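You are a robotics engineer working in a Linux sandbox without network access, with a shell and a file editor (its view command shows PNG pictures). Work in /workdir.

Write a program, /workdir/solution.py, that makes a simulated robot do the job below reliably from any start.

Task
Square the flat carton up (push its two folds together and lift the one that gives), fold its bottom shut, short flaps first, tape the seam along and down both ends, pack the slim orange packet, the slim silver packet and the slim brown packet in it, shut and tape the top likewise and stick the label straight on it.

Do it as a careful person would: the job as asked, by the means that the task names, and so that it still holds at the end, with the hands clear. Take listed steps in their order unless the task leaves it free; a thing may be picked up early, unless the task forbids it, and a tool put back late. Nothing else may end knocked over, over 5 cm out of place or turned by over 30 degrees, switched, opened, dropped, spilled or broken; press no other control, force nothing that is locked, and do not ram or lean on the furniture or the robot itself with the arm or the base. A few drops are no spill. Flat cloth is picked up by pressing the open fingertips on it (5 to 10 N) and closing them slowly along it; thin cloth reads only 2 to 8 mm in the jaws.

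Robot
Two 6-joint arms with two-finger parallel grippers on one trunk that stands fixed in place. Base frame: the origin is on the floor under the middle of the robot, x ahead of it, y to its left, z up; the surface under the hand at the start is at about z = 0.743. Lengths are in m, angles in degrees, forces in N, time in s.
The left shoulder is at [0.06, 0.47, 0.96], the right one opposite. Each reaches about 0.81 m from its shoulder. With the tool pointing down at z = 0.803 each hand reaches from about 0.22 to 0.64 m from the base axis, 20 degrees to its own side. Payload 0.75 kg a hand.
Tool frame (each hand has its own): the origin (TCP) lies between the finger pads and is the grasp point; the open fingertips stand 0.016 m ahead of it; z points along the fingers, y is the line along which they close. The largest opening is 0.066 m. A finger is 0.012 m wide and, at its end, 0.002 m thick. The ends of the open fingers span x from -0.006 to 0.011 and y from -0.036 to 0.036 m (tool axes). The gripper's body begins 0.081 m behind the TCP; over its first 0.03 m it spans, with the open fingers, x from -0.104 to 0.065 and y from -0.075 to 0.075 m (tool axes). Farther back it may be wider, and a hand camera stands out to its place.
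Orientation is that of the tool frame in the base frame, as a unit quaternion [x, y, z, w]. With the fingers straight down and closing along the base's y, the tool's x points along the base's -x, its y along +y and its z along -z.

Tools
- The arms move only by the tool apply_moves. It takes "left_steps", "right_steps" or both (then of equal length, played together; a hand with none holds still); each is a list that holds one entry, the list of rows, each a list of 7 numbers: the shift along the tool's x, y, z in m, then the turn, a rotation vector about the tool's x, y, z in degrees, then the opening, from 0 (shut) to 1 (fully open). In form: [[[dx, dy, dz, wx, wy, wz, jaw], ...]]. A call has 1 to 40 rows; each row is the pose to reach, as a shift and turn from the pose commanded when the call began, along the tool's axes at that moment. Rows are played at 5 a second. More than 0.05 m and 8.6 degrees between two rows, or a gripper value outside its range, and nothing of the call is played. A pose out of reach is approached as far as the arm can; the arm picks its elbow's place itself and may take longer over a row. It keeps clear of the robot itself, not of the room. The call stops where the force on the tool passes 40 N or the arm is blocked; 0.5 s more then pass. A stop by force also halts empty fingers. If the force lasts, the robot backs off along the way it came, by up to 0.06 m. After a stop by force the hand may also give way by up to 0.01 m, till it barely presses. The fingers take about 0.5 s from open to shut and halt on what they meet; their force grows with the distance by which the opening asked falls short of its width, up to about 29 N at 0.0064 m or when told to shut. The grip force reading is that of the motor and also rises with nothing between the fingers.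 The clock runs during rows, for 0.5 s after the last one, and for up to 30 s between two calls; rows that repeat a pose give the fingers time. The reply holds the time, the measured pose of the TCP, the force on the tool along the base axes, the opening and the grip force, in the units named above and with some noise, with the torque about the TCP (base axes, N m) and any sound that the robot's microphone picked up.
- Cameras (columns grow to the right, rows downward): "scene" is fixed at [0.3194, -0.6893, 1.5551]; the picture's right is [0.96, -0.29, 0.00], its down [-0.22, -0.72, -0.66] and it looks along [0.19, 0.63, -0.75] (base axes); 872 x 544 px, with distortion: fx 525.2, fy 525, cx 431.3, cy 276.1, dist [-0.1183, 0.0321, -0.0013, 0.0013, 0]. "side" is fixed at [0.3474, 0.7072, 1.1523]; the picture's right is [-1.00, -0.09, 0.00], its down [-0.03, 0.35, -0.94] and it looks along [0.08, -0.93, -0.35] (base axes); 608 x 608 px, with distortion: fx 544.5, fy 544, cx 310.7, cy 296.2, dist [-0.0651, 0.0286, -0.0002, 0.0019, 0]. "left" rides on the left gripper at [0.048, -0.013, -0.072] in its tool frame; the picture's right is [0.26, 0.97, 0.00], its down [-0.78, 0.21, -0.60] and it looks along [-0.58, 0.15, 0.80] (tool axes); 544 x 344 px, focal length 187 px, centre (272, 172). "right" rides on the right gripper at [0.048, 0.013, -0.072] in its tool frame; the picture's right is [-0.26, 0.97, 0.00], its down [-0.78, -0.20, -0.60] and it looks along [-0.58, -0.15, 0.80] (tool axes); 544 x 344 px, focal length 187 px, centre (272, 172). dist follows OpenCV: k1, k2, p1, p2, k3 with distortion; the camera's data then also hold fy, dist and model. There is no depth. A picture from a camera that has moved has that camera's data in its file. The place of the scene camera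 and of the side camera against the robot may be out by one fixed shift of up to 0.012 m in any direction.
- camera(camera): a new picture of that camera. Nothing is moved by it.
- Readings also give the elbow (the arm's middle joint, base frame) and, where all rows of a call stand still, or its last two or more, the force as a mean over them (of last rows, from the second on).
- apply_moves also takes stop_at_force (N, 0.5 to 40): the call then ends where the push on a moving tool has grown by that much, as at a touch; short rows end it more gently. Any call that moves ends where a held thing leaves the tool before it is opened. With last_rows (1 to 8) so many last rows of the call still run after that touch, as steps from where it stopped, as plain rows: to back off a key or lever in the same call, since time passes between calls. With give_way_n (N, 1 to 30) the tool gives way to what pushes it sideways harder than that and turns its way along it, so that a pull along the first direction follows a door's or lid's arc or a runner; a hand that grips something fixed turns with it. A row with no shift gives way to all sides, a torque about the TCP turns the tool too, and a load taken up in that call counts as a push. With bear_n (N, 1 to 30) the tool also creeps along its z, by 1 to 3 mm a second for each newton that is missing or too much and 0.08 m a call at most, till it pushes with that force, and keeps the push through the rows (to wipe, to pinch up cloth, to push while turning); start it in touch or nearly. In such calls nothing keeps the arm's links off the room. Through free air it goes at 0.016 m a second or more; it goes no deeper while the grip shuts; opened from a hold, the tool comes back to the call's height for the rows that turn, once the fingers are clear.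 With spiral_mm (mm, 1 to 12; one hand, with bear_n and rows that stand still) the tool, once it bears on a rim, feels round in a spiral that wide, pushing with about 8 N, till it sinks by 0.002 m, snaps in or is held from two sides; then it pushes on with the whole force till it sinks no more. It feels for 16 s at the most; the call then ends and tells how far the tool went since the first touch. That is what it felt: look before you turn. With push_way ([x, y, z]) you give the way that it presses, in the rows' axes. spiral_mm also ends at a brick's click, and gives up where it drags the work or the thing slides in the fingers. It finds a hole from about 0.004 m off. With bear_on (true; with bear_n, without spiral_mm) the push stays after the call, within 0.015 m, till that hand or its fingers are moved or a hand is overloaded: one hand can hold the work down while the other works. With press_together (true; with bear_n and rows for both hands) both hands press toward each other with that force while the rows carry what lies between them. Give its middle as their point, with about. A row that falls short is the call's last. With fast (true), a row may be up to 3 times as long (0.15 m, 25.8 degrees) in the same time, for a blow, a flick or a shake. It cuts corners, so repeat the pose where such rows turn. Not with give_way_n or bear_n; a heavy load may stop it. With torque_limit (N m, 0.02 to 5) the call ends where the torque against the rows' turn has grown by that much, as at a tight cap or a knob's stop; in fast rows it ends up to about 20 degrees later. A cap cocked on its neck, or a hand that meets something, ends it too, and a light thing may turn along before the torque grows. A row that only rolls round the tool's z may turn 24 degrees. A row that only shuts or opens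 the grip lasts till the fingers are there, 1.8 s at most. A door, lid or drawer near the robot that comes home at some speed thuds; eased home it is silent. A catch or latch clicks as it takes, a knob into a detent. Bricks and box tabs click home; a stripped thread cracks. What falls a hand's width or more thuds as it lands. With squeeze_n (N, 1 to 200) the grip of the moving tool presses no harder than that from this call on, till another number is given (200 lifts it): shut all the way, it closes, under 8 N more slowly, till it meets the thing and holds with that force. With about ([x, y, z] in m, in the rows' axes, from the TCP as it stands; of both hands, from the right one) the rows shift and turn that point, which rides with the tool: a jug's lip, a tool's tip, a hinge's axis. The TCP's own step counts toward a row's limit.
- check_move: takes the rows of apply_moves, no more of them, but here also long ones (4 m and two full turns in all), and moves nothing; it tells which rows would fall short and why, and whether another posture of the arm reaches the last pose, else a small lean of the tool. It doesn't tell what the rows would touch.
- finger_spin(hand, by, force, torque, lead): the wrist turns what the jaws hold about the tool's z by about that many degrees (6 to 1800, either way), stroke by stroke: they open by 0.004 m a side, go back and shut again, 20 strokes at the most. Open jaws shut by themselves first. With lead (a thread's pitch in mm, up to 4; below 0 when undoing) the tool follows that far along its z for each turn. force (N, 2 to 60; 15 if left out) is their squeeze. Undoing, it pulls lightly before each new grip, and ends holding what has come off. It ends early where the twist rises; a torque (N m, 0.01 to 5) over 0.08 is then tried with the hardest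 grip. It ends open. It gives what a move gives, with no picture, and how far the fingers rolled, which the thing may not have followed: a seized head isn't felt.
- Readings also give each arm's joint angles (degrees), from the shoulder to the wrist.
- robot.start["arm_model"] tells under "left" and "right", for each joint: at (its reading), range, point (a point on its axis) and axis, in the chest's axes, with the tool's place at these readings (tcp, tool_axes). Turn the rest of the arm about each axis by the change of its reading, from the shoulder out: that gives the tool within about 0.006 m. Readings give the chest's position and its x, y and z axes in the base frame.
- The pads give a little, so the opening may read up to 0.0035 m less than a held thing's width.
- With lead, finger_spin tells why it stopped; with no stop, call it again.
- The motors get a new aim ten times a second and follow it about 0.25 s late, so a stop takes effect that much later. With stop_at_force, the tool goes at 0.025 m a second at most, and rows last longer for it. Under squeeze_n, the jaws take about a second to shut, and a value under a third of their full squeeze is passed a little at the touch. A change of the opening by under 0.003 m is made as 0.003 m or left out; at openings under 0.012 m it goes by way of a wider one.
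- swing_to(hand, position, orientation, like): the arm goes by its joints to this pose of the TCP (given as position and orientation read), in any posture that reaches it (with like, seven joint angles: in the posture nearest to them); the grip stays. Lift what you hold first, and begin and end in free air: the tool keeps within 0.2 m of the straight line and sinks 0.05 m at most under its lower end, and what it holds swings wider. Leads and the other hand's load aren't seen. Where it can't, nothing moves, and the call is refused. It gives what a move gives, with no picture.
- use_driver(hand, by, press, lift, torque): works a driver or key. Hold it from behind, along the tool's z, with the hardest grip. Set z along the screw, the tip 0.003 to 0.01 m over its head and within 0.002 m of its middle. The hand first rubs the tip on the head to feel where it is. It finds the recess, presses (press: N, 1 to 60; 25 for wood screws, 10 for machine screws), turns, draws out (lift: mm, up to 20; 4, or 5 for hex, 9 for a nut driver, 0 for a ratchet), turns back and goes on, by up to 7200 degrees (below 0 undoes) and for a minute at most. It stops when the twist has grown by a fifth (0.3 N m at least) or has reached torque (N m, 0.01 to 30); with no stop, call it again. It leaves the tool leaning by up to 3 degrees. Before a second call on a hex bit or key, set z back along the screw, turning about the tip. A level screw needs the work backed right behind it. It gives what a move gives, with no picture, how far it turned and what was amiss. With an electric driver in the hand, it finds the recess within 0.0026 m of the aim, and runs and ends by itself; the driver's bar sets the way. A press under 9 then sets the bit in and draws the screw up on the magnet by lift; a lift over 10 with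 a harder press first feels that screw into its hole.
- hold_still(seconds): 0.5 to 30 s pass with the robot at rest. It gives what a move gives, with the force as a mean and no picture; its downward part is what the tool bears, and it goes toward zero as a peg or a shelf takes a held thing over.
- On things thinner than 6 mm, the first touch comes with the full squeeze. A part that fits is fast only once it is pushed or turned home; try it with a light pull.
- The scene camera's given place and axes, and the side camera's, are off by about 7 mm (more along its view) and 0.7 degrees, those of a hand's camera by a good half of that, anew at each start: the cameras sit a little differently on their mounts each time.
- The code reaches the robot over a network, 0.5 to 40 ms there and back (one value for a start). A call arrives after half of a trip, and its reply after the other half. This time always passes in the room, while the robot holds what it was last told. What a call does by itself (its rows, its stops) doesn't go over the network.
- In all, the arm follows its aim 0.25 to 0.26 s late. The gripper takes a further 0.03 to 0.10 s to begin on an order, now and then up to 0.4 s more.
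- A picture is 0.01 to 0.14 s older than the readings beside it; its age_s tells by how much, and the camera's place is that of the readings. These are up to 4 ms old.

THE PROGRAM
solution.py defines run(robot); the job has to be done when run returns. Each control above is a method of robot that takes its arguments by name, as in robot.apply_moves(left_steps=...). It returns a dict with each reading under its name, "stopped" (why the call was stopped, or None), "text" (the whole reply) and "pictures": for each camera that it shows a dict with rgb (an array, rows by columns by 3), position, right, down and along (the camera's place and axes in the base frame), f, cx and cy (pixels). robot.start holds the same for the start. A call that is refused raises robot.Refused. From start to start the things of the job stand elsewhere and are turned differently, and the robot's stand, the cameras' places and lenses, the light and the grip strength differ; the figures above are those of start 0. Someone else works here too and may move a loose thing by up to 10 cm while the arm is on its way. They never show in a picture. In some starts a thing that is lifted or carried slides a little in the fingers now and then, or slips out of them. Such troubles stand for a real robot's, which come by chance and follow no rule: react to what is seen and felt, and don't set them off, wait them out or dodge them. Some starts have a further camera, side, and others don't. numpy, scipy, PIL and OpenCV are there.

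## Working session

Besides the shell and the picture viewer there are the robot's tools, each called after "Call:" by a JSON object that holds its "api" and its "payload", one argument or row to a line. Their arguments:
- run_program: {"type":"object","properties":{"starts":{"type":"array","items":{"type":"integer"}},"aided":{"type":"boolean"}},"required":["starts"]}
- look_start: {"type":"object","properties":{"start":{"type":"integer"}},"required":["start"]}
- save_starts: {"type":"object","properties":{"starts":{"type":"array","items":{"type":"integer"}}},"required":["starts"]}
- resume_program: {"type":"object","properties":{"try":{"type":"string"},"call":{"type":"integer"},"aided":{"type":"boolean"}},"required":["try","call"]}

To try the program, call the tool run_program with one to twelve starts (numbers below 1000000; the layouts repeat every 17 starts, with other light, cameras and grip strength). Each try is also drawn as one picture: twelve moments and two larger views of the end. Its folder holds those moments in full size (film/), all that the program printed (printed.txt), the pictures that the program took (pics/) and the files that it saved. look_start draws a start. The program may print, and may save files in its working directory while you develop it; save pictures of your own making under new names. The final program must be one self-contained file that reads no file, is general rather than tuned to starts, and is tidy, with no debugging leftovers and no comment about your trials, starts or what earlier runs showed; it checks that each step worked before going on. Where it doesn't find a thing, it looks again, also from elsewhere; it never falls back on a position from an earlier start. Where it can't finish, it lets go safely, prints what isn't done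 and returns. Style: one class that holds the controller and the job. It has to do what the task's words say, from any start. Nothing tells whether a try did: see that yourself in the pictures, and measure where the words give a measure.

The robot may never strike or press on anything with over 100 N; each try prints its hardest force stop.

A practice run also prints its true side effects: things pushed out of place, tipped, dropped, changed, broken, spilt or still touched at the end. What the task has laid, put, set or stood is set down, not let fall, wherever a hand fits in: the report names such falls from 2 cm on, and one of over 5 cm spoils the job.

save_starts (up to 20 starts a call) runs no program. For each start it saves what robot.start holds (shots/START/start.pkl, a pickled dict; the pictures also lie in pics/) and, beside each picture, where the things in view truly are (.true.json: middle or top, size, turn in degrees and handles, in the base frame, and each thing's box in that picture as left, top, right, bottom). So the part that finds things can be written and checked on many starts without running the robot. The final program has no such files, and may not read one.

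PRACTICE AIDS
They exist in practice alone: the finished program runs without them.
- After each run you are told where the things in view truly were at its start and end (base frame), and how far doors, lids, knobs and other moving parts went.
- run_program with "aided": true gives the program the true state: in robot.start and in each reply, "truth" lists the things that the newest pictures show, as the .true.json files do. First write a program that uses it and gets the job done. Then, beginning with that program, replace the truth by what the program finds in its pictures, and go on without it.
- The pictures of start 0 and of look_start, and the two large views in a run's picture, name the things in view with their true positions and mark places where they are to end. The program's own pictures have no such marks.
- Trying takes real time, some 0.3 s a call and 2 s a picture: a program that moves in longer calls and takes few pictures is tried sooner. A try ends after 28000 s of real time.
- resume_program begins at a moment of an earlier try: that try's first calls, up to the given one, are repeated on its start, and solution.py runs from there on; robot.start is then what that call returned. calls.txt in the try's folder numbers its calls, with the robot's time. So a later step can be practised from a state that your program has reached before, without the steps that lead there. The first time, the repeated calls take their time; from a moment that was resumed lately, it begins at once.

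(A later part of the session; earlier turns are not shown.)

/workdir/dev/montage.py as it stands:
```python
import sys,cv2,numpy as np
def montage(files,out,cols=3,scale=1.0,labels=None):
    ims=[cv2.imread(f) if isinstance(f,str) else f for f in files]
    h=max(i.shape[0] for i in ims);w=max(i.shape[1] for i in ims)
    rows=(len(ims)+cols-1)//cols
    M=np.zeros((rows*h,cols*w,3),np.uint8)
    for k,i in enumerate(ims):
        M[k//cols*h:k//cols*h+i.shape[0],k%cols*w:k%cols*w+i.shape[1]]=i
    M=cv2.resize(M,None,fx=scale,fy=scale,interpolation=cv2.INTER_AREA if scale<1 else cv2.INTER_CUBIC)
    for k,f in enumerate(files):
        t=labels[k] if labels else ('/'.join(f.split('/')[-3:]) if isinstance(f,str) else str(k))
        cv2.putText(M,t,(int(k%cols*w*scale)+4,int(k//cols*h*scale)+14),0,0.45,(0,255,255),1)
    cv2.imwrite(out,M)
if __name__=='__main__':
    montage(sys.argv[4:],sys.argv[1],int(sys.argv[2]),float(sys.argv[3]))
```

View /workdir/v/a.png

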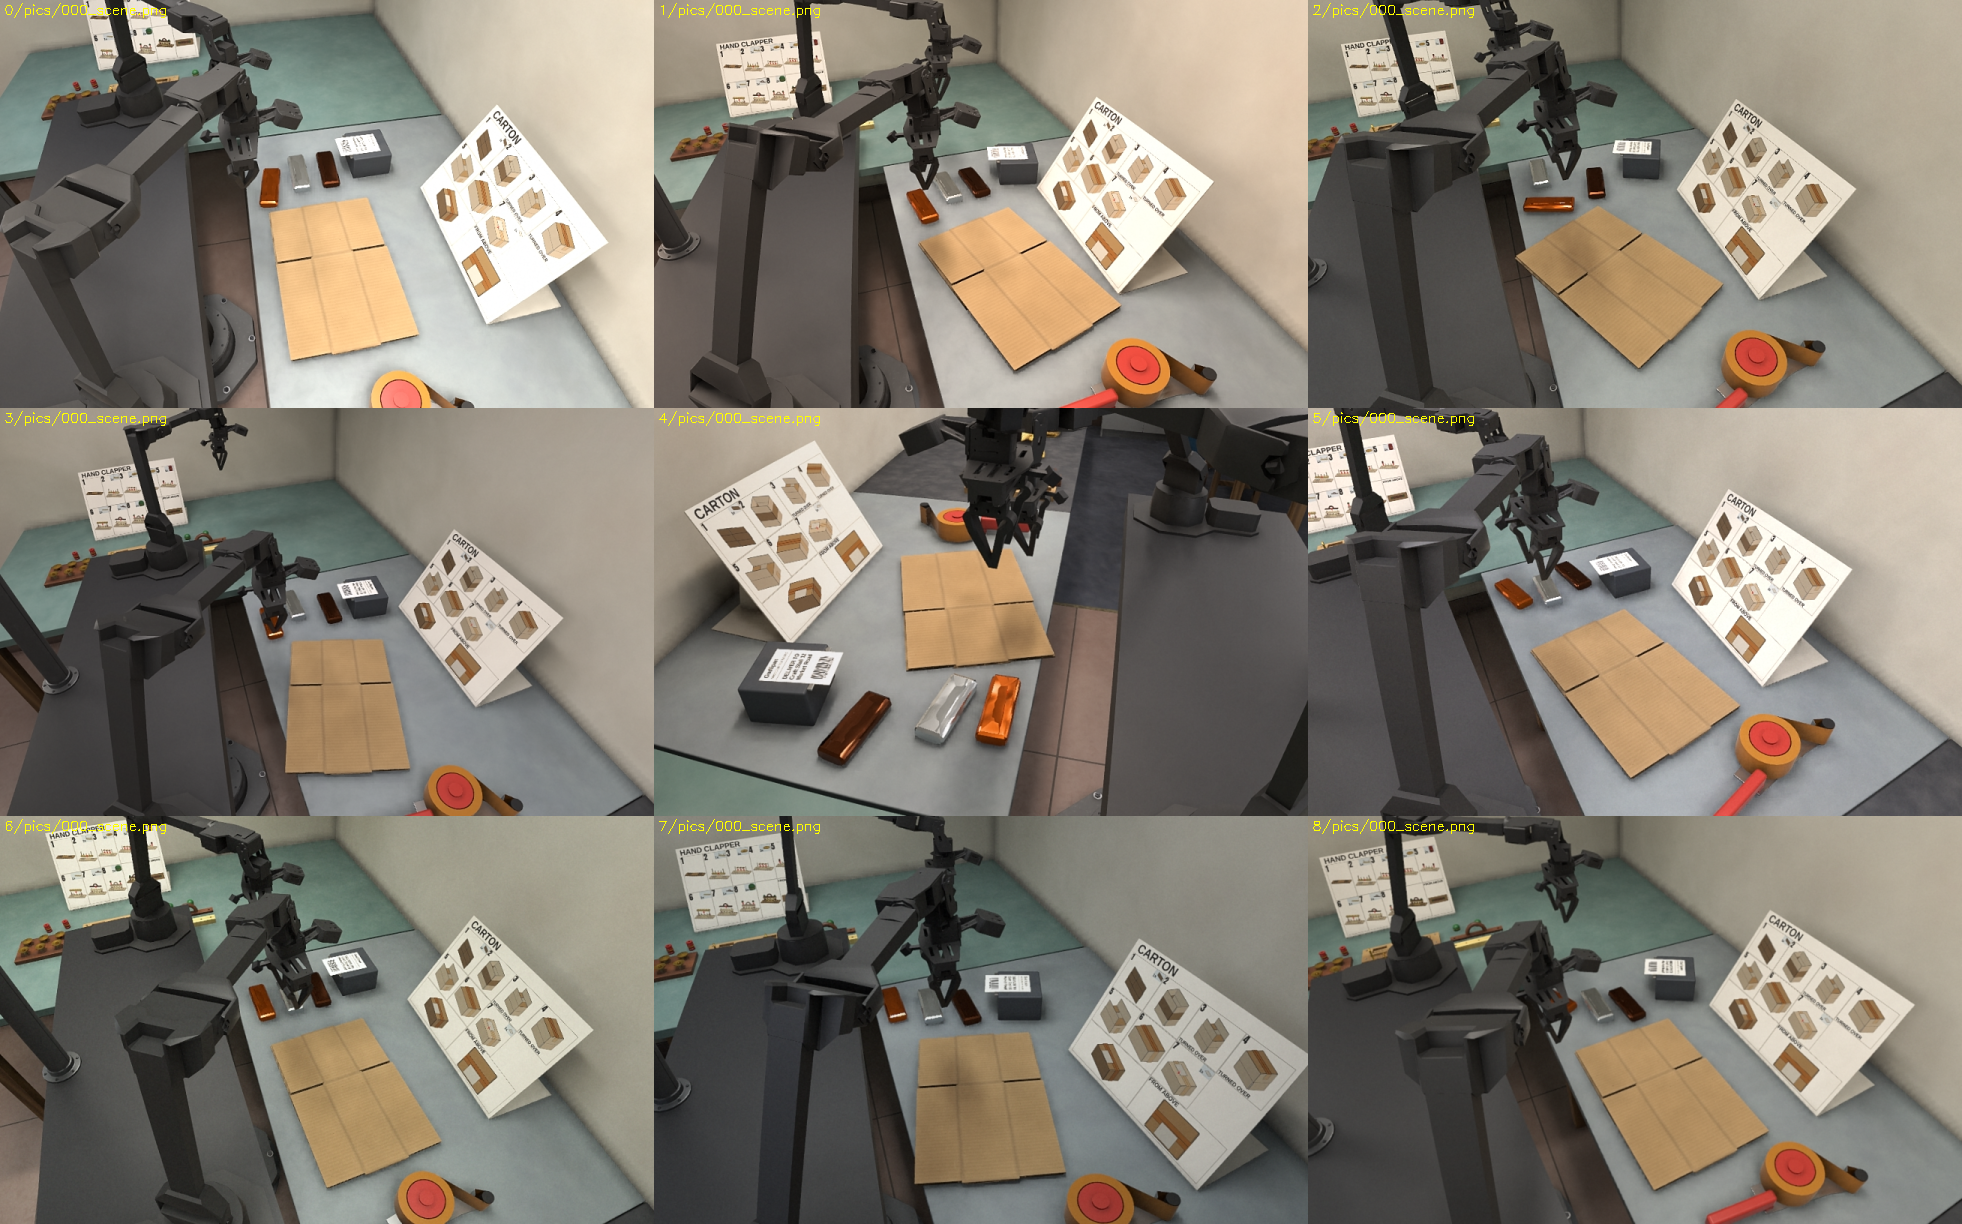

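View /workdir/v/b.png

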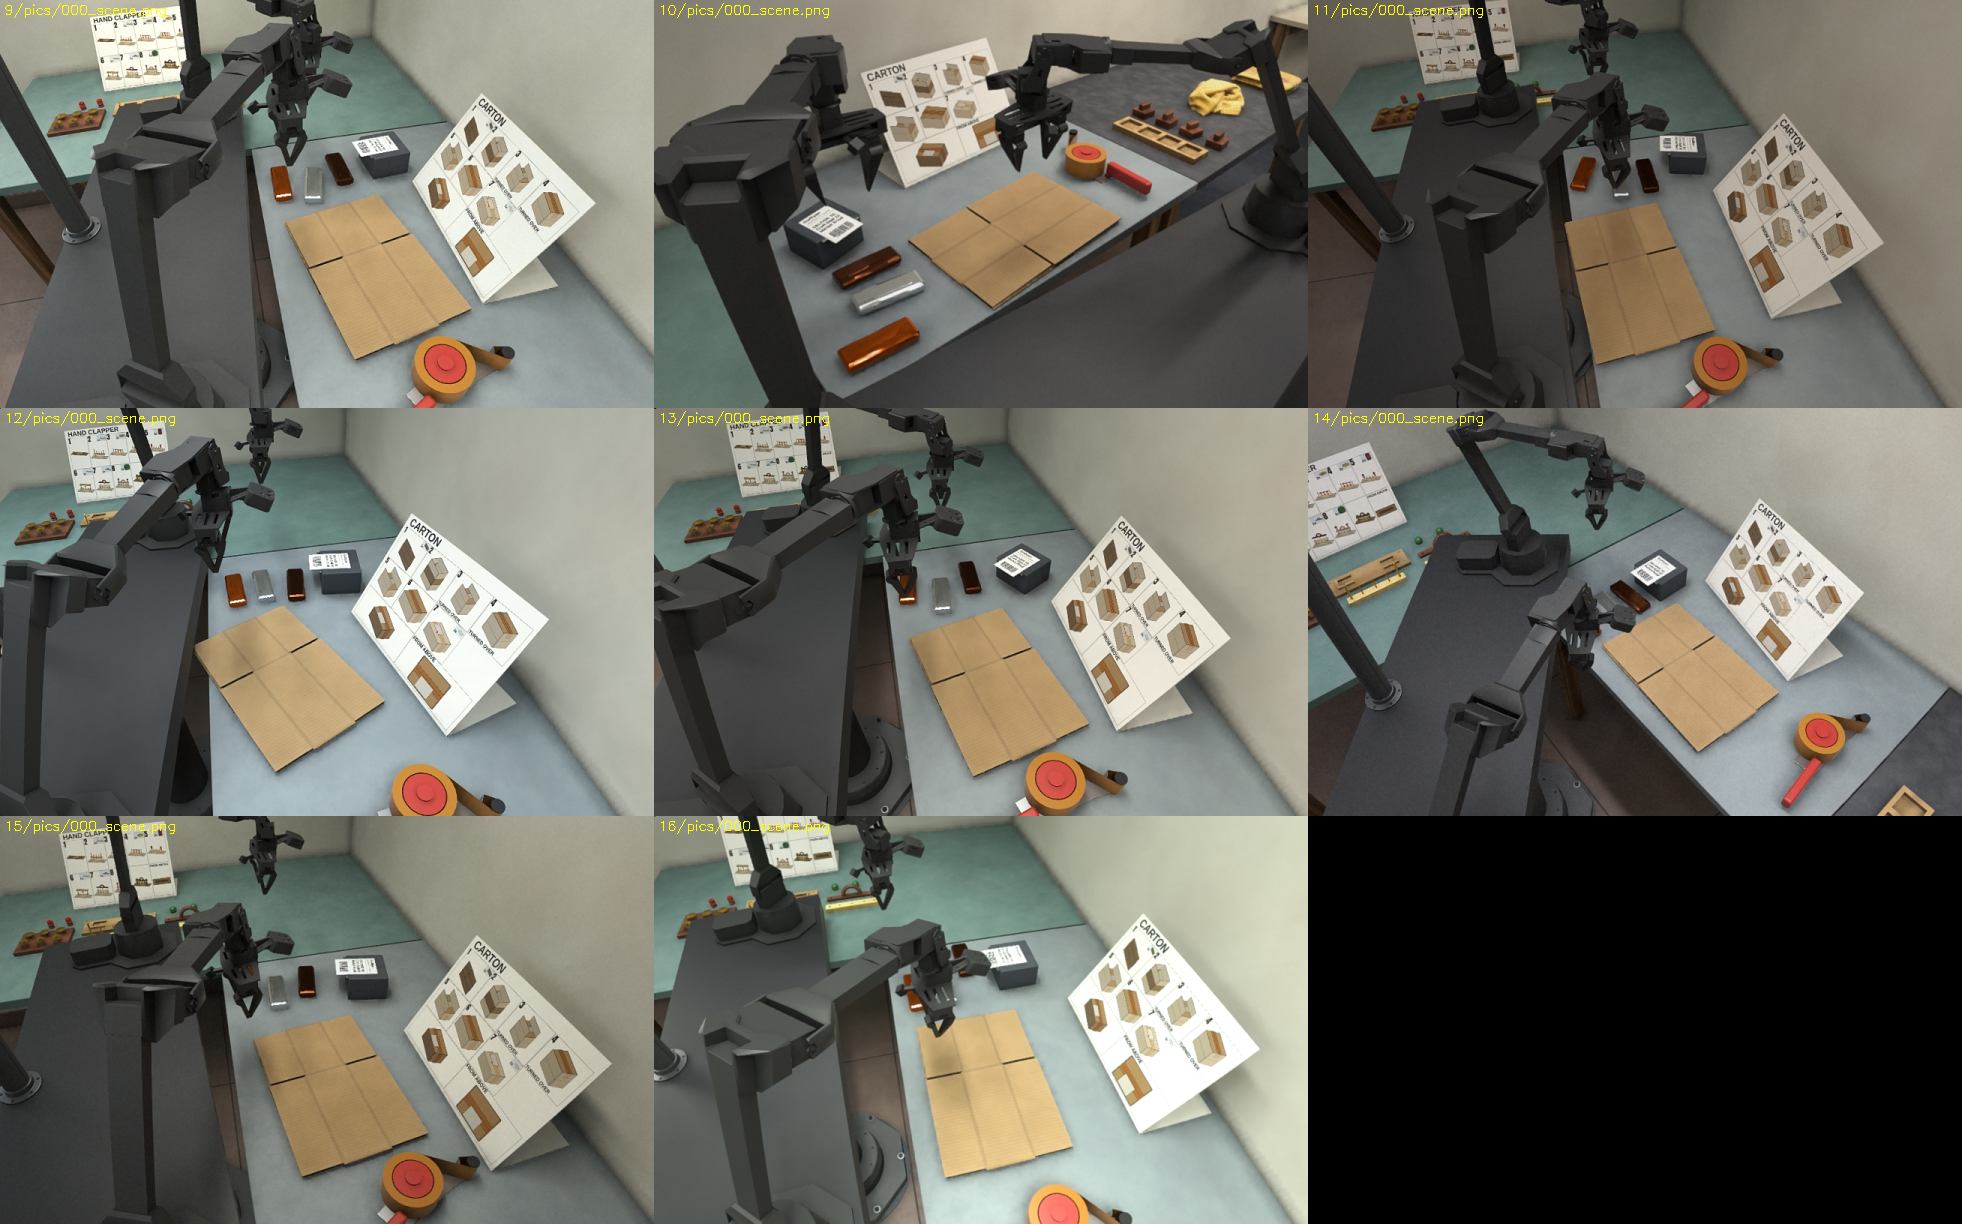

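```bash
cd /workdir; cat > dev/crop.py <<'E'
import sys,cv2
f,x0,y0,x1,y1,s,out=sys.argv[1],*map(int,sys.argv[2:6]),float(sys.argv[6]),sys.argv[7]
im=cv2.imread(f)[y0:y1,x0:x1]
cv2.imwrite(out,cv2.resize(im,None,fx=s,fy=s,interpolation=cv2.INTER_CUBIC))
E
python3 dev/crop.py shots/7/pics/000_scene.png 540 150 872 470 4 v/a.png
python3 dev/crop.py shots/5/pics/000_scene.png 520 380 740 544 5 v/b.png
ls shots/*/pics/000_side.png
python3 - <<'E'
import json,glob
names={}
for s in range(17):
    for f in glob.glob(f'/workdir/shots/{s}/pics/*.true.json'):
        for t in json.load(open(f))['things']: names.setdefault(t['name'],[]).append((s,t))
for n in names: print(n,len(names[n]), names[n][0] if 'flat' not in n else '')
E
python3 dev/montage.py v/c.png 4 0.8 shots/*/pics/000_side.png
```

```text
shots/0/pics/000_side.png
shots/1/pics/000_side.png
shots/10/pics/000_side.png
shots/11/pics/000_side.png
shots/12/pics/000_side.png
shots/13/pics/000_side.png
shots/14/pics/000_side.png
shots/15/pics/000_side.png
shots/16/pics/000_side.png
shots/2/pics/000_side.png
shots/3/pics/000_side.png
shots/4/pics/000_side.png
shots/5/pics/000_side.png
shots/6/pics/000_side.png
shots/7/pics/000_side.png
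shots/8/pics/000_side.png
shots/9/pics/000_side.png
flat carton 68 
slim orange packet 68 (0, {'name': 'slim orange packet', 'centre': [0.389, 0.081, 0.754], 'size': [0.136, 0.053, 0.023], 'yaw': -105.0, 'tilt': 0, 'foot_top_z': [0.743, 0.766], 'box': [281, 373, 348, 441]})
flat carton inside 68 
slim silver packet 68 (0, {'name': 'slim silver packet', 'centre': [0.479, 0.113, 0.754], 'size': [0.136, 0.053, 0.023], 'yaw': -95.0, 'tilt': 0, 'foot_top_z': [0.743, 0.766], 'box': [210, 381, 276, 453]})
slim brown packet 68 (0, {'name': 'slim brown packet', 'centre': [0.564, 0.106, 0.754], 'size': [0.136, 0.053, 0.023], 'yaw': -97.0, 'tilt': 0, 'foot_top_z': [0.743, 0.766], 'box': [143, 375, 219, 445]})
label 68 (0, {'name': 'label', 'centre': [0.655, 0.112, 0.818], 'size': [0.076, 0.114, 0.0], 'yaw': -95.0, 'tilt': 0, 'foot_top_z': [0.817, 0.819], 'box': [54, 348, 163, 383]})
flat carton left bottom flap 68 
flat carton front bottom flap 68 
flat carton back bottom flap 68 
flat carton left wall 68 
flat carton right bottom flap 68 
flat carton back wall 68 
flat carton left top flap 68 
flat carton right wall 68 
flat carton front top flap 68 
flat carton back top flap 28 
label feeder 36 (1, {'name': 'label feeder', 'centre': [0.639, 0.257, 0.77], 'size': [0.12, 0.118, 0.075], 'yaw': -101.0, 'tilt': 0, 'foot_top_z': [0.733, 0.808], 'box': [40, 331, 168, 436]})
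finger loop 4 (3, {'name': 'finger loop', 'centre': [0.172, 0.724, 0.771], 'size': [0.19, 0.026, 0.053], 'yaw': 3.0, 'tilt': 0, 'foot_top_z': [0.745, 0.797]})
```

View /workdir/v/a.png

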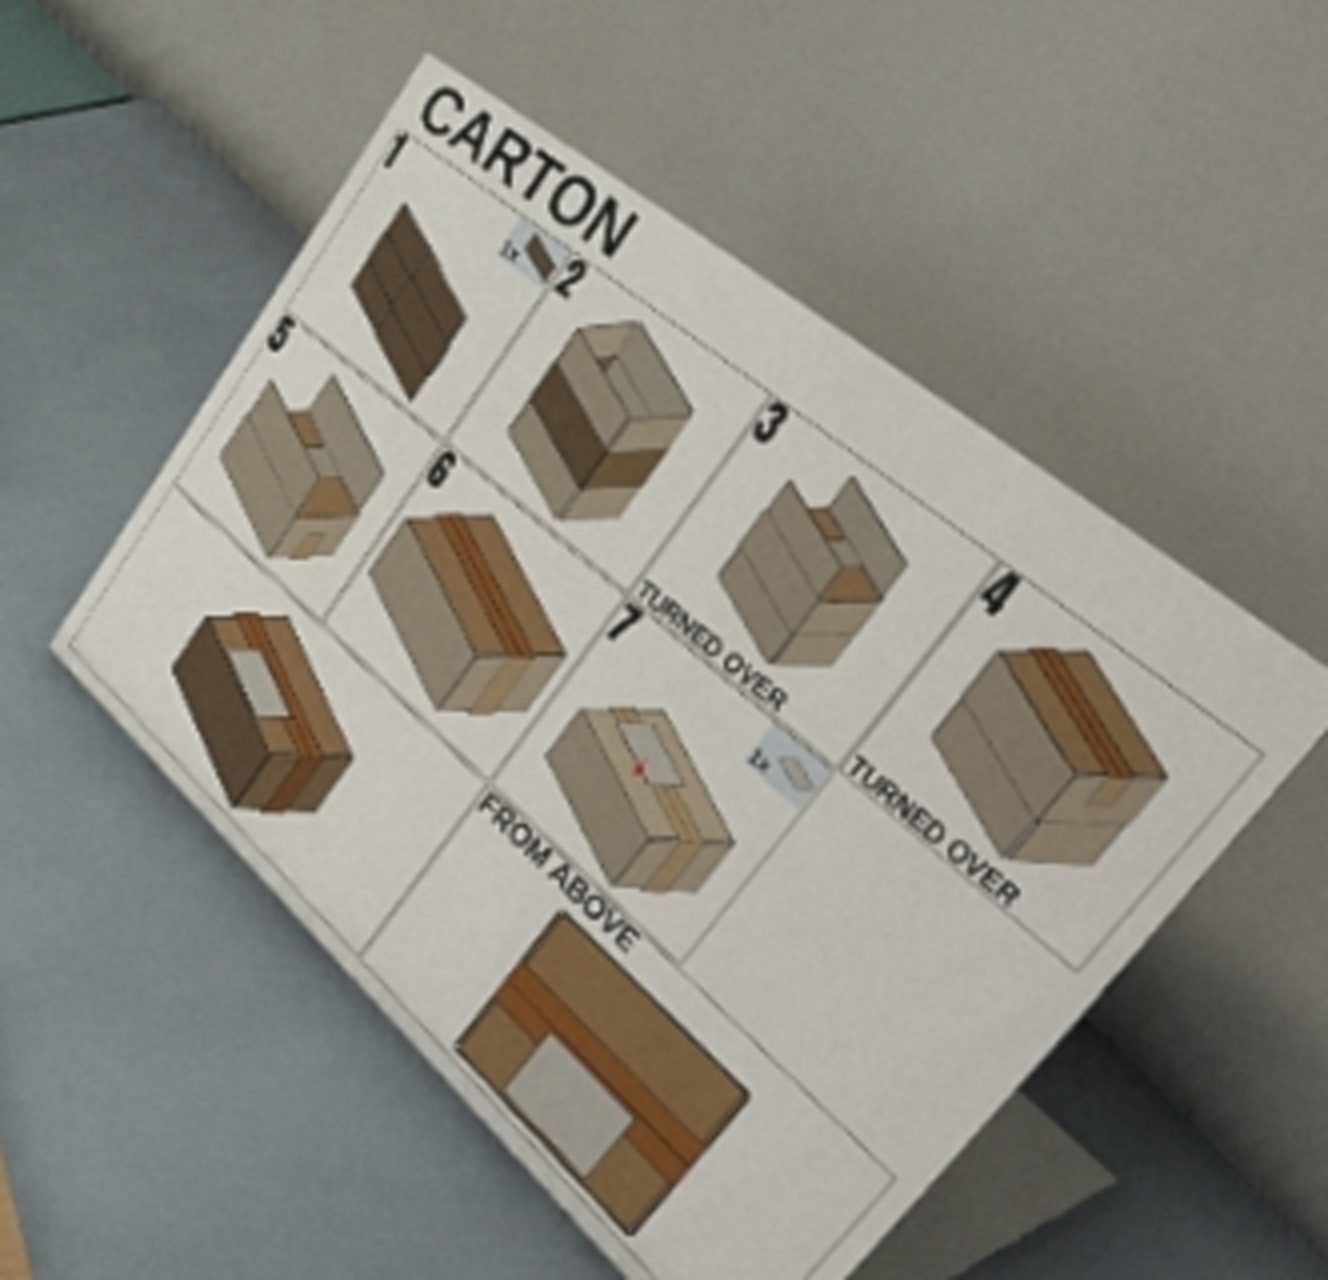

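View /workdir/v/b.png

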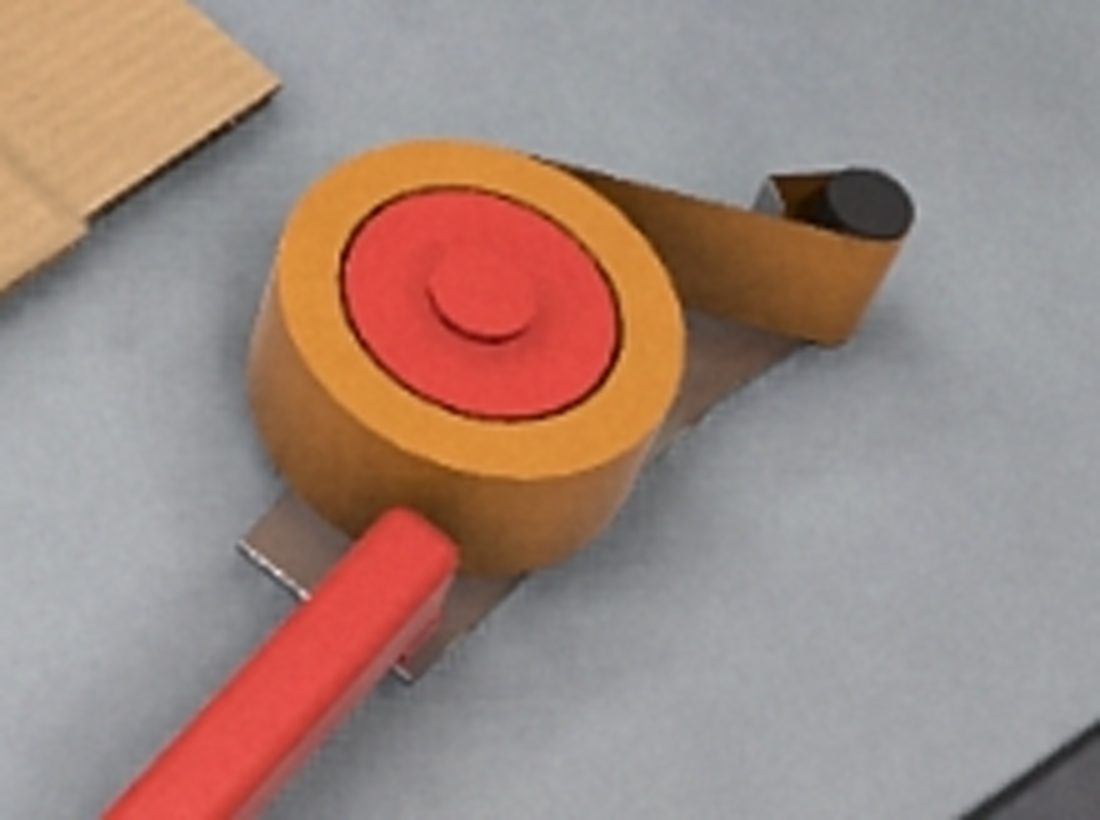

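View /workdir/v/c.png

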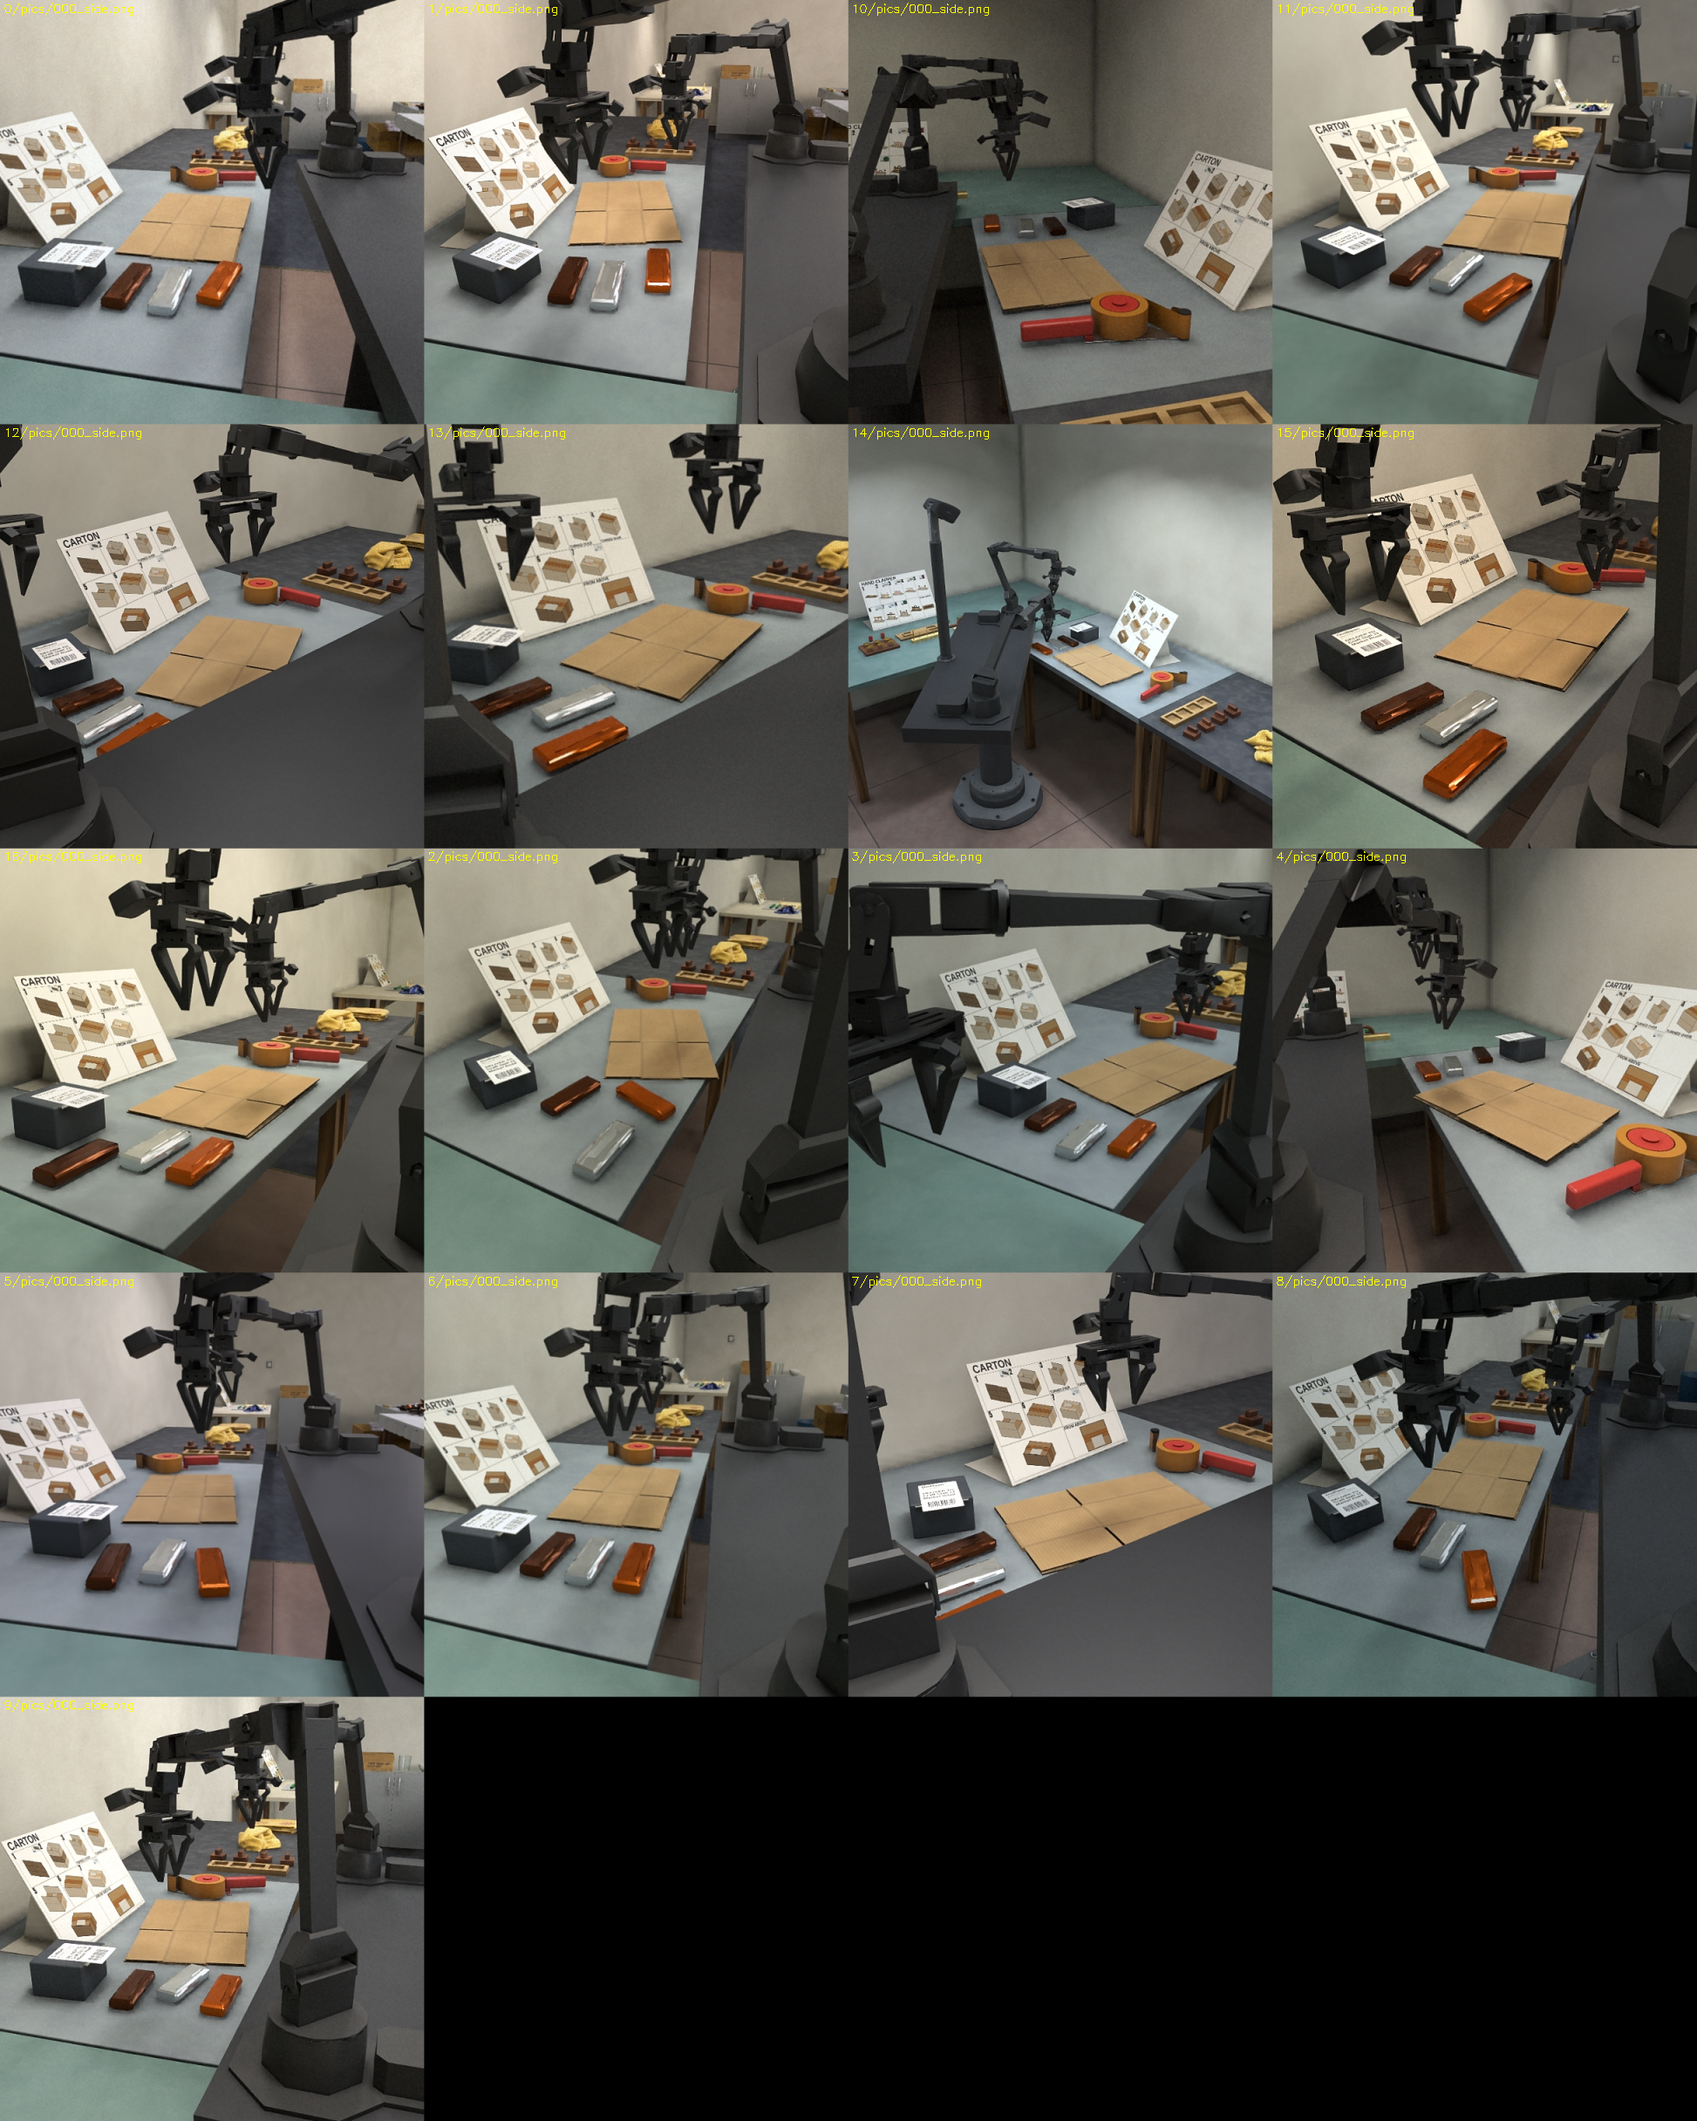

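```bash
cd /workdir; python3 - <<'E'
import pickle,numpy as np
np.set_printoptions(precision=3,suppress=True,linewidth=200)
for s in range(17):
    S=pickle.load(open(f'shots/{s}/start.pkl','rb'))
    print(s,S['left_position'],S['right_position'],S['chest position'],S['arm_model']['left']['point'][1])
    for c in ('scene','side'):
        p=S['pictures'][c]; print('     ',c,p['position'],p['along'],p['f'],p['rgb'].shape)
E
```

```text
0 [0.324, 0.142, 0.9894] [0.3278, -0.1316, 1.028] [0.0, 0.0, 0.9599] [0.06, 0.47, 0.0]
      scene [ 0.319 -0.689  1.555] [ 0.193  0.628 -0.754] 525.2 (544, 872, 3)
      side [0.347 0.707 1.152] [ 0.08  -0.933 -0.35 ] 544.5 (608, 608, 3)
1 [0.4268, 0.2998, 1.0051] [0.3474, -0.0543, 0.9715] [0.0001, 0.0, 0.9601] [0.06, 0.47, 0.0]
      scene [ 0.304 -0.737  1.416] [ 0.181  0.767 -0.616] 538.9 (544, 872, 3)
      side [0.209 0.759 1.171] [ 0.238 -0.883 -0.405] 516.6 (608, 608, 3)
2 [0.3021, 0.1854, 1.0724] [0.337, -0.1009, 1.0192] [0.0, -0.0, 0.9601] [0.06, 0.47, 0.0]
      scene [ 0.223 -0.695  1.399] [ 0.326  0.707 -0.628] 509.1 (544, 872, 3)
      side [0.109 0.732 1.223] [ 0.336 -0.8   -0.497] 529.6 (608, 608, 3)
3 [0.2989, 0.7446, 1.0658] [0.341, -0.0843, 0.9714] [-0.0002, -0.0001, 0.96] [0.06, 0.47, 0.0]
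      scene [ 0.274 -0.69   1.525] [ 0.223  0.716 -0.661] 478.8 (544, 872, 3)
      side [-0.056  1.013  1.32 ] [ 0.523 -0.77  -0.365] 771.2 (608, 608, 3)
4 [0.3507, 0.2288, 1.0675] [0.3502, -0.0196, 0.95] [0.0002, -0.0001, 0.96] [0.06, 0.47, 0.0]
      scene [0.236 0.728 1.342] [ 0.212 -0.776 -0.595] 646.7 (544, 872, 3)
      side [ 0.18  -0.776  1.104] [ 0.333  0.9   -0.281] 494.2 (608, 608, 3)
5 [0.3604, 0.2117, 1.0076] [0.3334, -0.1151, 1.0318] [0.0002, 0.0001, 0.96] [0.06, 0.47, 0.0]
      scene [ 0.151 -0.738  1.428] [ 0.4    0.671 -0.625] 558.0 (544, 872, 3)
      side [0.288 0.79  1.083] [ 0.086 -0.96  -0.267] 529.3 (608, 608, 3)
6 [0.3264, 0.1371, 1.0063] [0.3253, -0.1354, 0.9975] [0.0, -0.0001, 0.9601] [0.06, 0.47, 0.0]
      scene [ 0.178 -0.676  1.536] [ 0.249  0.616 -0.747] 513.9 (544, 872, 3)
      side [0.18  0.679 1.124] [ 0.189 -0.92  -0.342] 527.9 (608, 608, 3)
7 [0.4329, 0.4002, 0.9607] [0.3472, -0.0526, 1.0057] [-0.0, -0.0001, 0.9599] [0.06, 0.47, 0.0]
      scene [ 0.234 -0.73   1.482] [ 0.213  0.744 -0.633] 625.1 (544, 872, 3)
      side [-0.338  0.551  1.266] [ 0.74  -0.528 -0.418] 771.2 (608, 608, 3)
8 [0.4412, 0.2829, 1.0034] [0.2831, -0.0498, 0.9461] [0.0001, -0.0003, 0.96] [0.06, 0.47, 0.0]
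      scene [ 0.148 -0.623  1.484] [ 0.352  0.644 -0.679] 537.5 (544, 872, 3)
      side [0.237 0.783 1.244] [ 0.213 -0.854 -0.475] 556.3 (608, 608, 3)
9 [0.3538, 0.222, 1.0091] [0.276, -0.0849, 1.0506] [-0.0, 0.0001, 0.96] [0.06, 0.47, 0.0]
      scene [ 0.243 -0.694  1.476] [ 0.139  0.722 -0.678] 529.4 (544, 872, 3)
      side [0.008 1.062 1.262] [ 0.28  -0.902 -0.33 ] 771.2 (608, 608, 3)
10 [0.3641, 0.2988, 1.0379] [0.3469, -0.0496, 0.9883] [-0.0, 0.0001, 0.9599] [0.06, 0.47, 0.0]
      scene [-0.241  0.478  1.435] [ 0.665 -0.452 -0.594] 660.2 (544, 872, 3)
      side [ 0.305 -1.227  1.224] [ 0.139  0.954 -0.267] 714.7 (608, 608, 3)
11 [0.3529, 0.2241, 1.0452] [0.3338, -0.1123, 1.0024] [0.0001, 0.0, 0.96] [0.06, 0.47, 0.0]
      scene [ 0.238 -0.648  1.522] [ 0.162  0.634 -0.756] 484.4 (544, 872, 3)
      side [0.136 0.714 1.125] [ 0.282 -0.892 -0.353] 534.8 (608, 608, 3)
12 [0.367, 0.3908, 1.0381] [0.2863, -0.0151, 1.0367] [-0.0, -0.0, 0.9601] [0.06, 0.47, 0.0]
      scene [ 0.403 -0.66   1.447] [ 0.088  0.743 -0.663] 522.0 (544, 872, 3)
      side [-0.288  0.534  1.258] [ 0.696 -0.58  -0.423] 630.1 (608, 608, 3)
13 [0.4288, 0.2597, 0.9876] [0.3319, -0.1203, 1.0266] [-0.0001, 0.0, 0.9598] [0.06, 0.47, 0.0]
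      scene [ 0.37  -0.694  1.49 ] [ 0.113  0.698 -0.707] 519.7 (544, 872, 3)
      side [-0.178  0.524  1.166] [ 0.69  -0.62  -0.374] 687.1 (608, 608, 3)
14 [0.292, 0.4142, 1.038] [0.2821, 0.0441, 0.9353] [-0.0001, 0.0002, 0.96] [0.06, 0.47, 0.0]
      scene [ 0.4   -0.62   1.808] [-0.016  0.678 -0.735] 660.2 (544, 872, 3)
      side [ 0.432 -2.298  1.985] [-0.018  0.918 -0.396] 771.2 (608, 608, 3)
15 [0.4296, 0.4087, 0.9986] [0.2863, -0.0162, 0.9373] [-0.0001, -0.0001, 0.9599] [0.06, 0.47, 0.0]
      scene [ 0.215 -0.695  1.484] [ 0.245  0.705 -0.666] 562.4 (544, 872, 3)
      side [0.009 0.843 1.226] [ 0.448 -0.788 -0.423] 771.2 (608, 608, 3)
16 [0.3582, 0.216, 1.0078] [0.388, -0.1499, 0.9414] [-0.0001, -0.0001, 0.96] [0.06, 0.47, 0.0]
      scene [ 0.298 -0.667  1.545] [ 0.219  0.619 -0.754] 521.6 (544, 872, 3)
      side [0.091 0.741 1.075] [ 0.402 -0.886 -0.231] 683.0 (608, 608, 3)
```

```bash
cd /workdir; cat > solution.py <<'E'
import numpy as np, time, os
from scipy.spatial.transform import Rotation as Rot, Slerp
def run(robot):
    s=robot.start
    print(os.getcwd())
    print(list(s.keys()))
    cmd={h:(np.array(s[h+'_position']),Rot.from_quat(s[h+'_orientation'])) for h in('left','right')}
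    def go(h,p,R,jaw=1,v=0.03,**kw):
        p0,R0=cmd[h]; p=np.array(p)
        rv=(R0.inv()*R).as_rotvec(degrees=True); d=R0.inv().apply(p-p0)
        n=int(max(np.linalg.norm(d)/v,np.linalg.norm(rv)/7))+1
        rows=[[*(d*k/n),*(rv*k/n),jaw] for k in range(1,n+1)]
        rows=[[float(x) for x in r] for r in rows]
        t=time.time()
        r=robot.apply_moves(**{h+'_steps':[rows]},**kw)
        cmd[h]=(p,R)
        print('---',h,p,n,time.time()-t,list(r.keys()),list(r['pictures'].keys()))
        print(r['text'])
        return r
    D=Rot.from_quat([0,1,0,0])
    Z=lambda a:Rot.from_euler('z',a,degrees=True)
    r=go('right',[0.42,-0.5,0.98],D)
    r=robot.camera(camera='right'); print(r['text']); print(r.get('truth'))
    r=robot.check_move(right_steps=[[[0,0,0.1,0,0,0,1],[-0.5,0,0.1,0,0,0,1]]]); print({k:v for k,v in r.items()})
    r=go('right',[0.52,-0.55,0.90],D)
    r=robot.camera(camera='right')
    r=go('right',[0.58,-0.56,0.85],D)
    r=robot.camera(camera='right')
    r=robot.camera(camera='scene')
    r=go('right',[0.40,-0.48,0.85],D,jaw=0)
    r=go('right',[0.40,-0.48,0.73],D,jaw=0,v=0.004,stop_at_force=6)
    r=robot.hold_still(seconds=1); print(r['text'])
    r=robot.apply_moves(right_steps=[[[0,0,0,0,0,0,0]]]); print(r['text'])
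    r=robot.check_move(right_steps=[[[0,0,0,0,0,0,0]]]); print(r['text'])
    r=robot.camera(camera='scene')
    r=robot.camera(camera='right')
    r=robot.apply_moves(right_steps=[[[0,0,-0.04,0,0,0,0]]]); print(r['text'])
    r=robot.swing_to(hand='right',position=[0.4,-0.3,0.95],orientation=[0,1,0,0]); print(r['text'])
E
```

```text
(no output)
```

Call:
{"api": "run_program", "payload": {
  "starts": [0],
  "aided": true
}}

```text
start 0: the program ran to its end; ended at 18 s after 17 calls; force stops 0; side effects: none; picture: runs/002_start0/film.png
truly, at the start (base frame, m): flat carton middle [0.492, -0.134, 0.744], turned -95.0 degrees; slim orange packet middle [0.389, 0.081, 0.754], turned -105.0 degrees; flat carton inside top [0.447, -0.13, 0.831], turned -95.0 degrees; slim silver packet middle [0.479, 0.113, 0.754], turned -95.0 degrees; slim brown packet middle [0.564, 0.106, 0.754], turned -97.0 degrees; label middle [0.655, 0.112, 0.818], turned -95.0 degrees; flat carton left bottom flap middle [0.405, -0.091, 0.751], turned to 0.0 degrees (shut 90.0, open 0.0); flat carton front bottom flap middle [0.398, -0.125, 0.744], turned to 0.0 degrees (shut 90.0, open 0.0); flat carton back bottom flap middle [0.383, -0.295, 0.754], turned to 0.0 degrees (shut 90.0, open 0.0); flat carton left wall middle [0.495, -0.099, 0.751], turned to 2.0 degrees (shut 90.0, open 0.0); flat carton right bottom flap middle [0.383, -0.33, 0.747], turned to -0.0 degrees (shut 90.0, open 0.0); flat carton back wall middle [0.476, -0.303, 0.754], turned to 178.0 degrees (shut 90.0, open 0.0); flat carton left top flap middle [0.584, -0.107, 0.751], turned to 0.0 degrees (shut 90.0, open 0.0); flat carton right wall middle [0.473, -0.338, 0.747], turned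 to 2.0 degrees (shut 90.0, open 0.0); flat carton front top flap middle [0.585, -0.142, 0.744], turned to 0.0 degrees (shut 90.0, open 0.0); flat carton back top flap middle [0.57, -0.312, 0.754], turned to 0.0 degrees (shut 90.0, open 0.0)
truly, at the end (base frame, m): flat carton middle [0.492, -0.134, 0.744], turned -95.0 degrees; slim orange packet middle [0.389, 0.081, 0.754], turned -105.0 degrees; flat carton inside top [0.447, -0.13, 0.831], turned -95.0 degrees; slim silver packet middle [0.479, 0.113, 0.754], turned -95.0 degrees; slim brown packet middle [0.564, 0.106, 0.754], turned -97.0 degrees; label middle [0.655, 0.112, 0.818], turned -95.0 degrees; flat carton back bottom flap middle [0.383, -0.295, 0.754], turned to 0.0 degrees (shut 90.0, open 0.0); flat carton right bottom flap middle [0.383, -0.33, 0.747], turned to -0.0 degrees (shut 90.0, open 0.0); flat carton back wall middle [0.476, -0.303, 0.754], turned to 178.0 degrees (shut 90.0, open 0.0); flat carton right wall middle [0.473, -0.338, 0.747], turned to 2.0 degrees (shut 90.0, open 0.0); flat carton back top flap middle [0.57, -0.312, 0.754], turned to 0.0 degrees (shut 90.0, open 0.0); flat carton right top flap middle [0.563, -0.346, 0.747], turned to -0.0 degrees (shut 90.0, open 0.0); flat carton front bottom flap middle [0.398, -0.125, 0.744], turned to 0.0 degrees (shut 90.0, open 0.0); flat carton left bottom flap middle [0.405, -0.091, 0.751], turned to 0.0 degrees (shut 90.0, open 0.0); flat carton left wall middle [0.495, -0.099, 0.751], turned to 2.0 degrees (shut 90.0, open 0.0); flat carton front top flap middle [0.585, -0.142, 0.744], turned to 0.0 degrees (shut 90.0, open 0.0)
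truly, parts that move: flat carton left bottom flap turns from 90 (shut) to 0 (open) degrees: 0 at the start, 0 to 0 on the way, 0 at the end; flat carton front bottom flap turns from 90 (shut) to 0 (open) degrees: 0 at the start, 0 to 0 on the way, 0 at the end; flat carton back bottom flap turns from 90 (shut) to 0 (open) degrees: 0 at the start, 0 to 0 on the way, 0 at the end; flat carton left wall turns from 90 (shut) to 0 (open) degrees: 2 at the start, 2 to 2 on the way, 2 at the end; flat carton right bottom flap turns from 90 (shut) to 0 (open) degrees: -0 at the start, -0 to -0 on the way, -0 at the end; flat carton back wall turns from 90 (shut) to 0 (open) degrees: 178 at the start, 178 to 178 on the way, 178 at the end; flat carton left top flap turns from 90 (shut) to 0 (open) degrees: 0 at the start, 0 to 0 on the way, 0 at the end; flat carton right wall turns from 90 (shut) to 0 (open) degrees: 2 at the start, 2 to 2 on the way, 2 at the end
0.0001, 0.9599]
chest axes: [[1.0, 0.0, 0.0], [0.0, 1.0, -0.0001], [0.0, 0.0001, 1.0]]
time_s: 15.8
left_position: [0.3236, 0.1418, 0.9894]
left_orientation: [0.001, 1.0, 0.008, -0.008]
left_wrist_force: [0.8, 0.1, 0.2]
left_mean force: [-0.38, -0.16, 0.19]
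left_ft_torque: [0.05, 0.0, 0.0]
left_gripper_width: 0.066
left_gripper_force: 0.2
left_joint angles: [51.1, 13.8, 0.0, 85.4, 0.2, 82.1, 51.0]
left_elbow: [0.141, 0.3691, 1.2371]
right_position: [0.402, -0.4757, 0.7593]
right_orientation: [0.001, 1.0, 0.009, 0.001]
right_wrist_force: [2.2, -0.2, 2.9]
right_mean force: [2.54, -0.1, 2.84]
right_ft_torque: [0.02, -0.06, -0.01]
right_gripper_width: 0.0
right_gripper_force: 21.7
right_joint angles: [-1.5, 24.1, 0.0, 122.5, 1.9, 33.4, -3.0]
right_elbow: [0.237, -0.4749, 1.2092]
right joints allow a turn about the tool's z of: [180.0, -170.0]
chest position: [0.0, 0.0001, 0.9599]
chest axes: [[1.0, 0.0, 0.0], [0.0, 1.0, -0.0001], [0.0, 0.0001, 1.0]]
every row is in reach
time_s: 16.6
left_position: [0.3236, 0.1418, 0.9894]
left_orientation: [0.001, 1.0, 0.008, -0.008]
left_wrist_force: [0.6, -0.9, 0.8]
left_ft_torque: [0.05, -0.01, 0.02]
left_gripper_width: 0.066
left_gripper_force: 0.1
left_joint angles: [51.1, 13.8, 0.0, 85.4, 0.2, 82.1, 51.0]
left_elbow: [0.141, 0.3691, 1.2371]
right_position: [0.3979, -0.4749, 0.7943]
right_orientation: [-0.002, 1.0, 0.01, -0.005]
right_wrist_force: [1.1, -1.0, -1.3]
right_ft_torque: [0.0, -0.01, 0.05]
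right_gripper_width: 0.0
right_gripper_force: 21.8
right_joint angles: [-1.5, 18.2, 0.0, 122.5, 1.8, 40.0, -3.1]
right_elbow: [0.21, -0.474, 1.226]
right joints allow a turn about the tool's z of: [170.0, -170.0]
chest position: [0.0, 0.0, 0.9599]
chest axes: [[1.0, 0.0, 0.0], [0.0, 1.0, 0.0], [0.0, 0.0, 1.0]]
time_s: 17.9
left_position: [0.3236, 0.1418, 0.9894]
left_orientation: [0.001, 1.0, 0.008, -0.008]
left_wrist_force: [0.5, -0.5, 0.3]
left_ft_torque: [0.06, -0.02, 0.01]
left_gripper_width: 0.066
left_gripper_force: 0.0
left_joint angles: [51.1, 13.8, 0.0, 85.4, 0.2, 82.1, 51.0]
left_elbow: [0.141, 0.3691, 1.2371]
right_position: [0.3959, -0.3031, 0.9356]
right_orientation: [0.001, 1.0, -0.008, -0.017]
right_wrist_force: [0.4, -0.5, -1.2]
right_ft_torque: [0.05, -0.02, 0.03]
right_gripper_width: 0.0
right_gripper_force: 22.0
right_joint angles: [26.4, 8.7, 0.0, 103.3, 0.1, 70.1, 26.4]
right_elbow: [0.153, -0.424, 1.2478]
chest position: [0.0, 0.0, 0.9599]
chest axes: [[1.0, 0.0, 0.0], [0.0, 1.0, 0.0], [0.0, 0.0, 1.0]]
```

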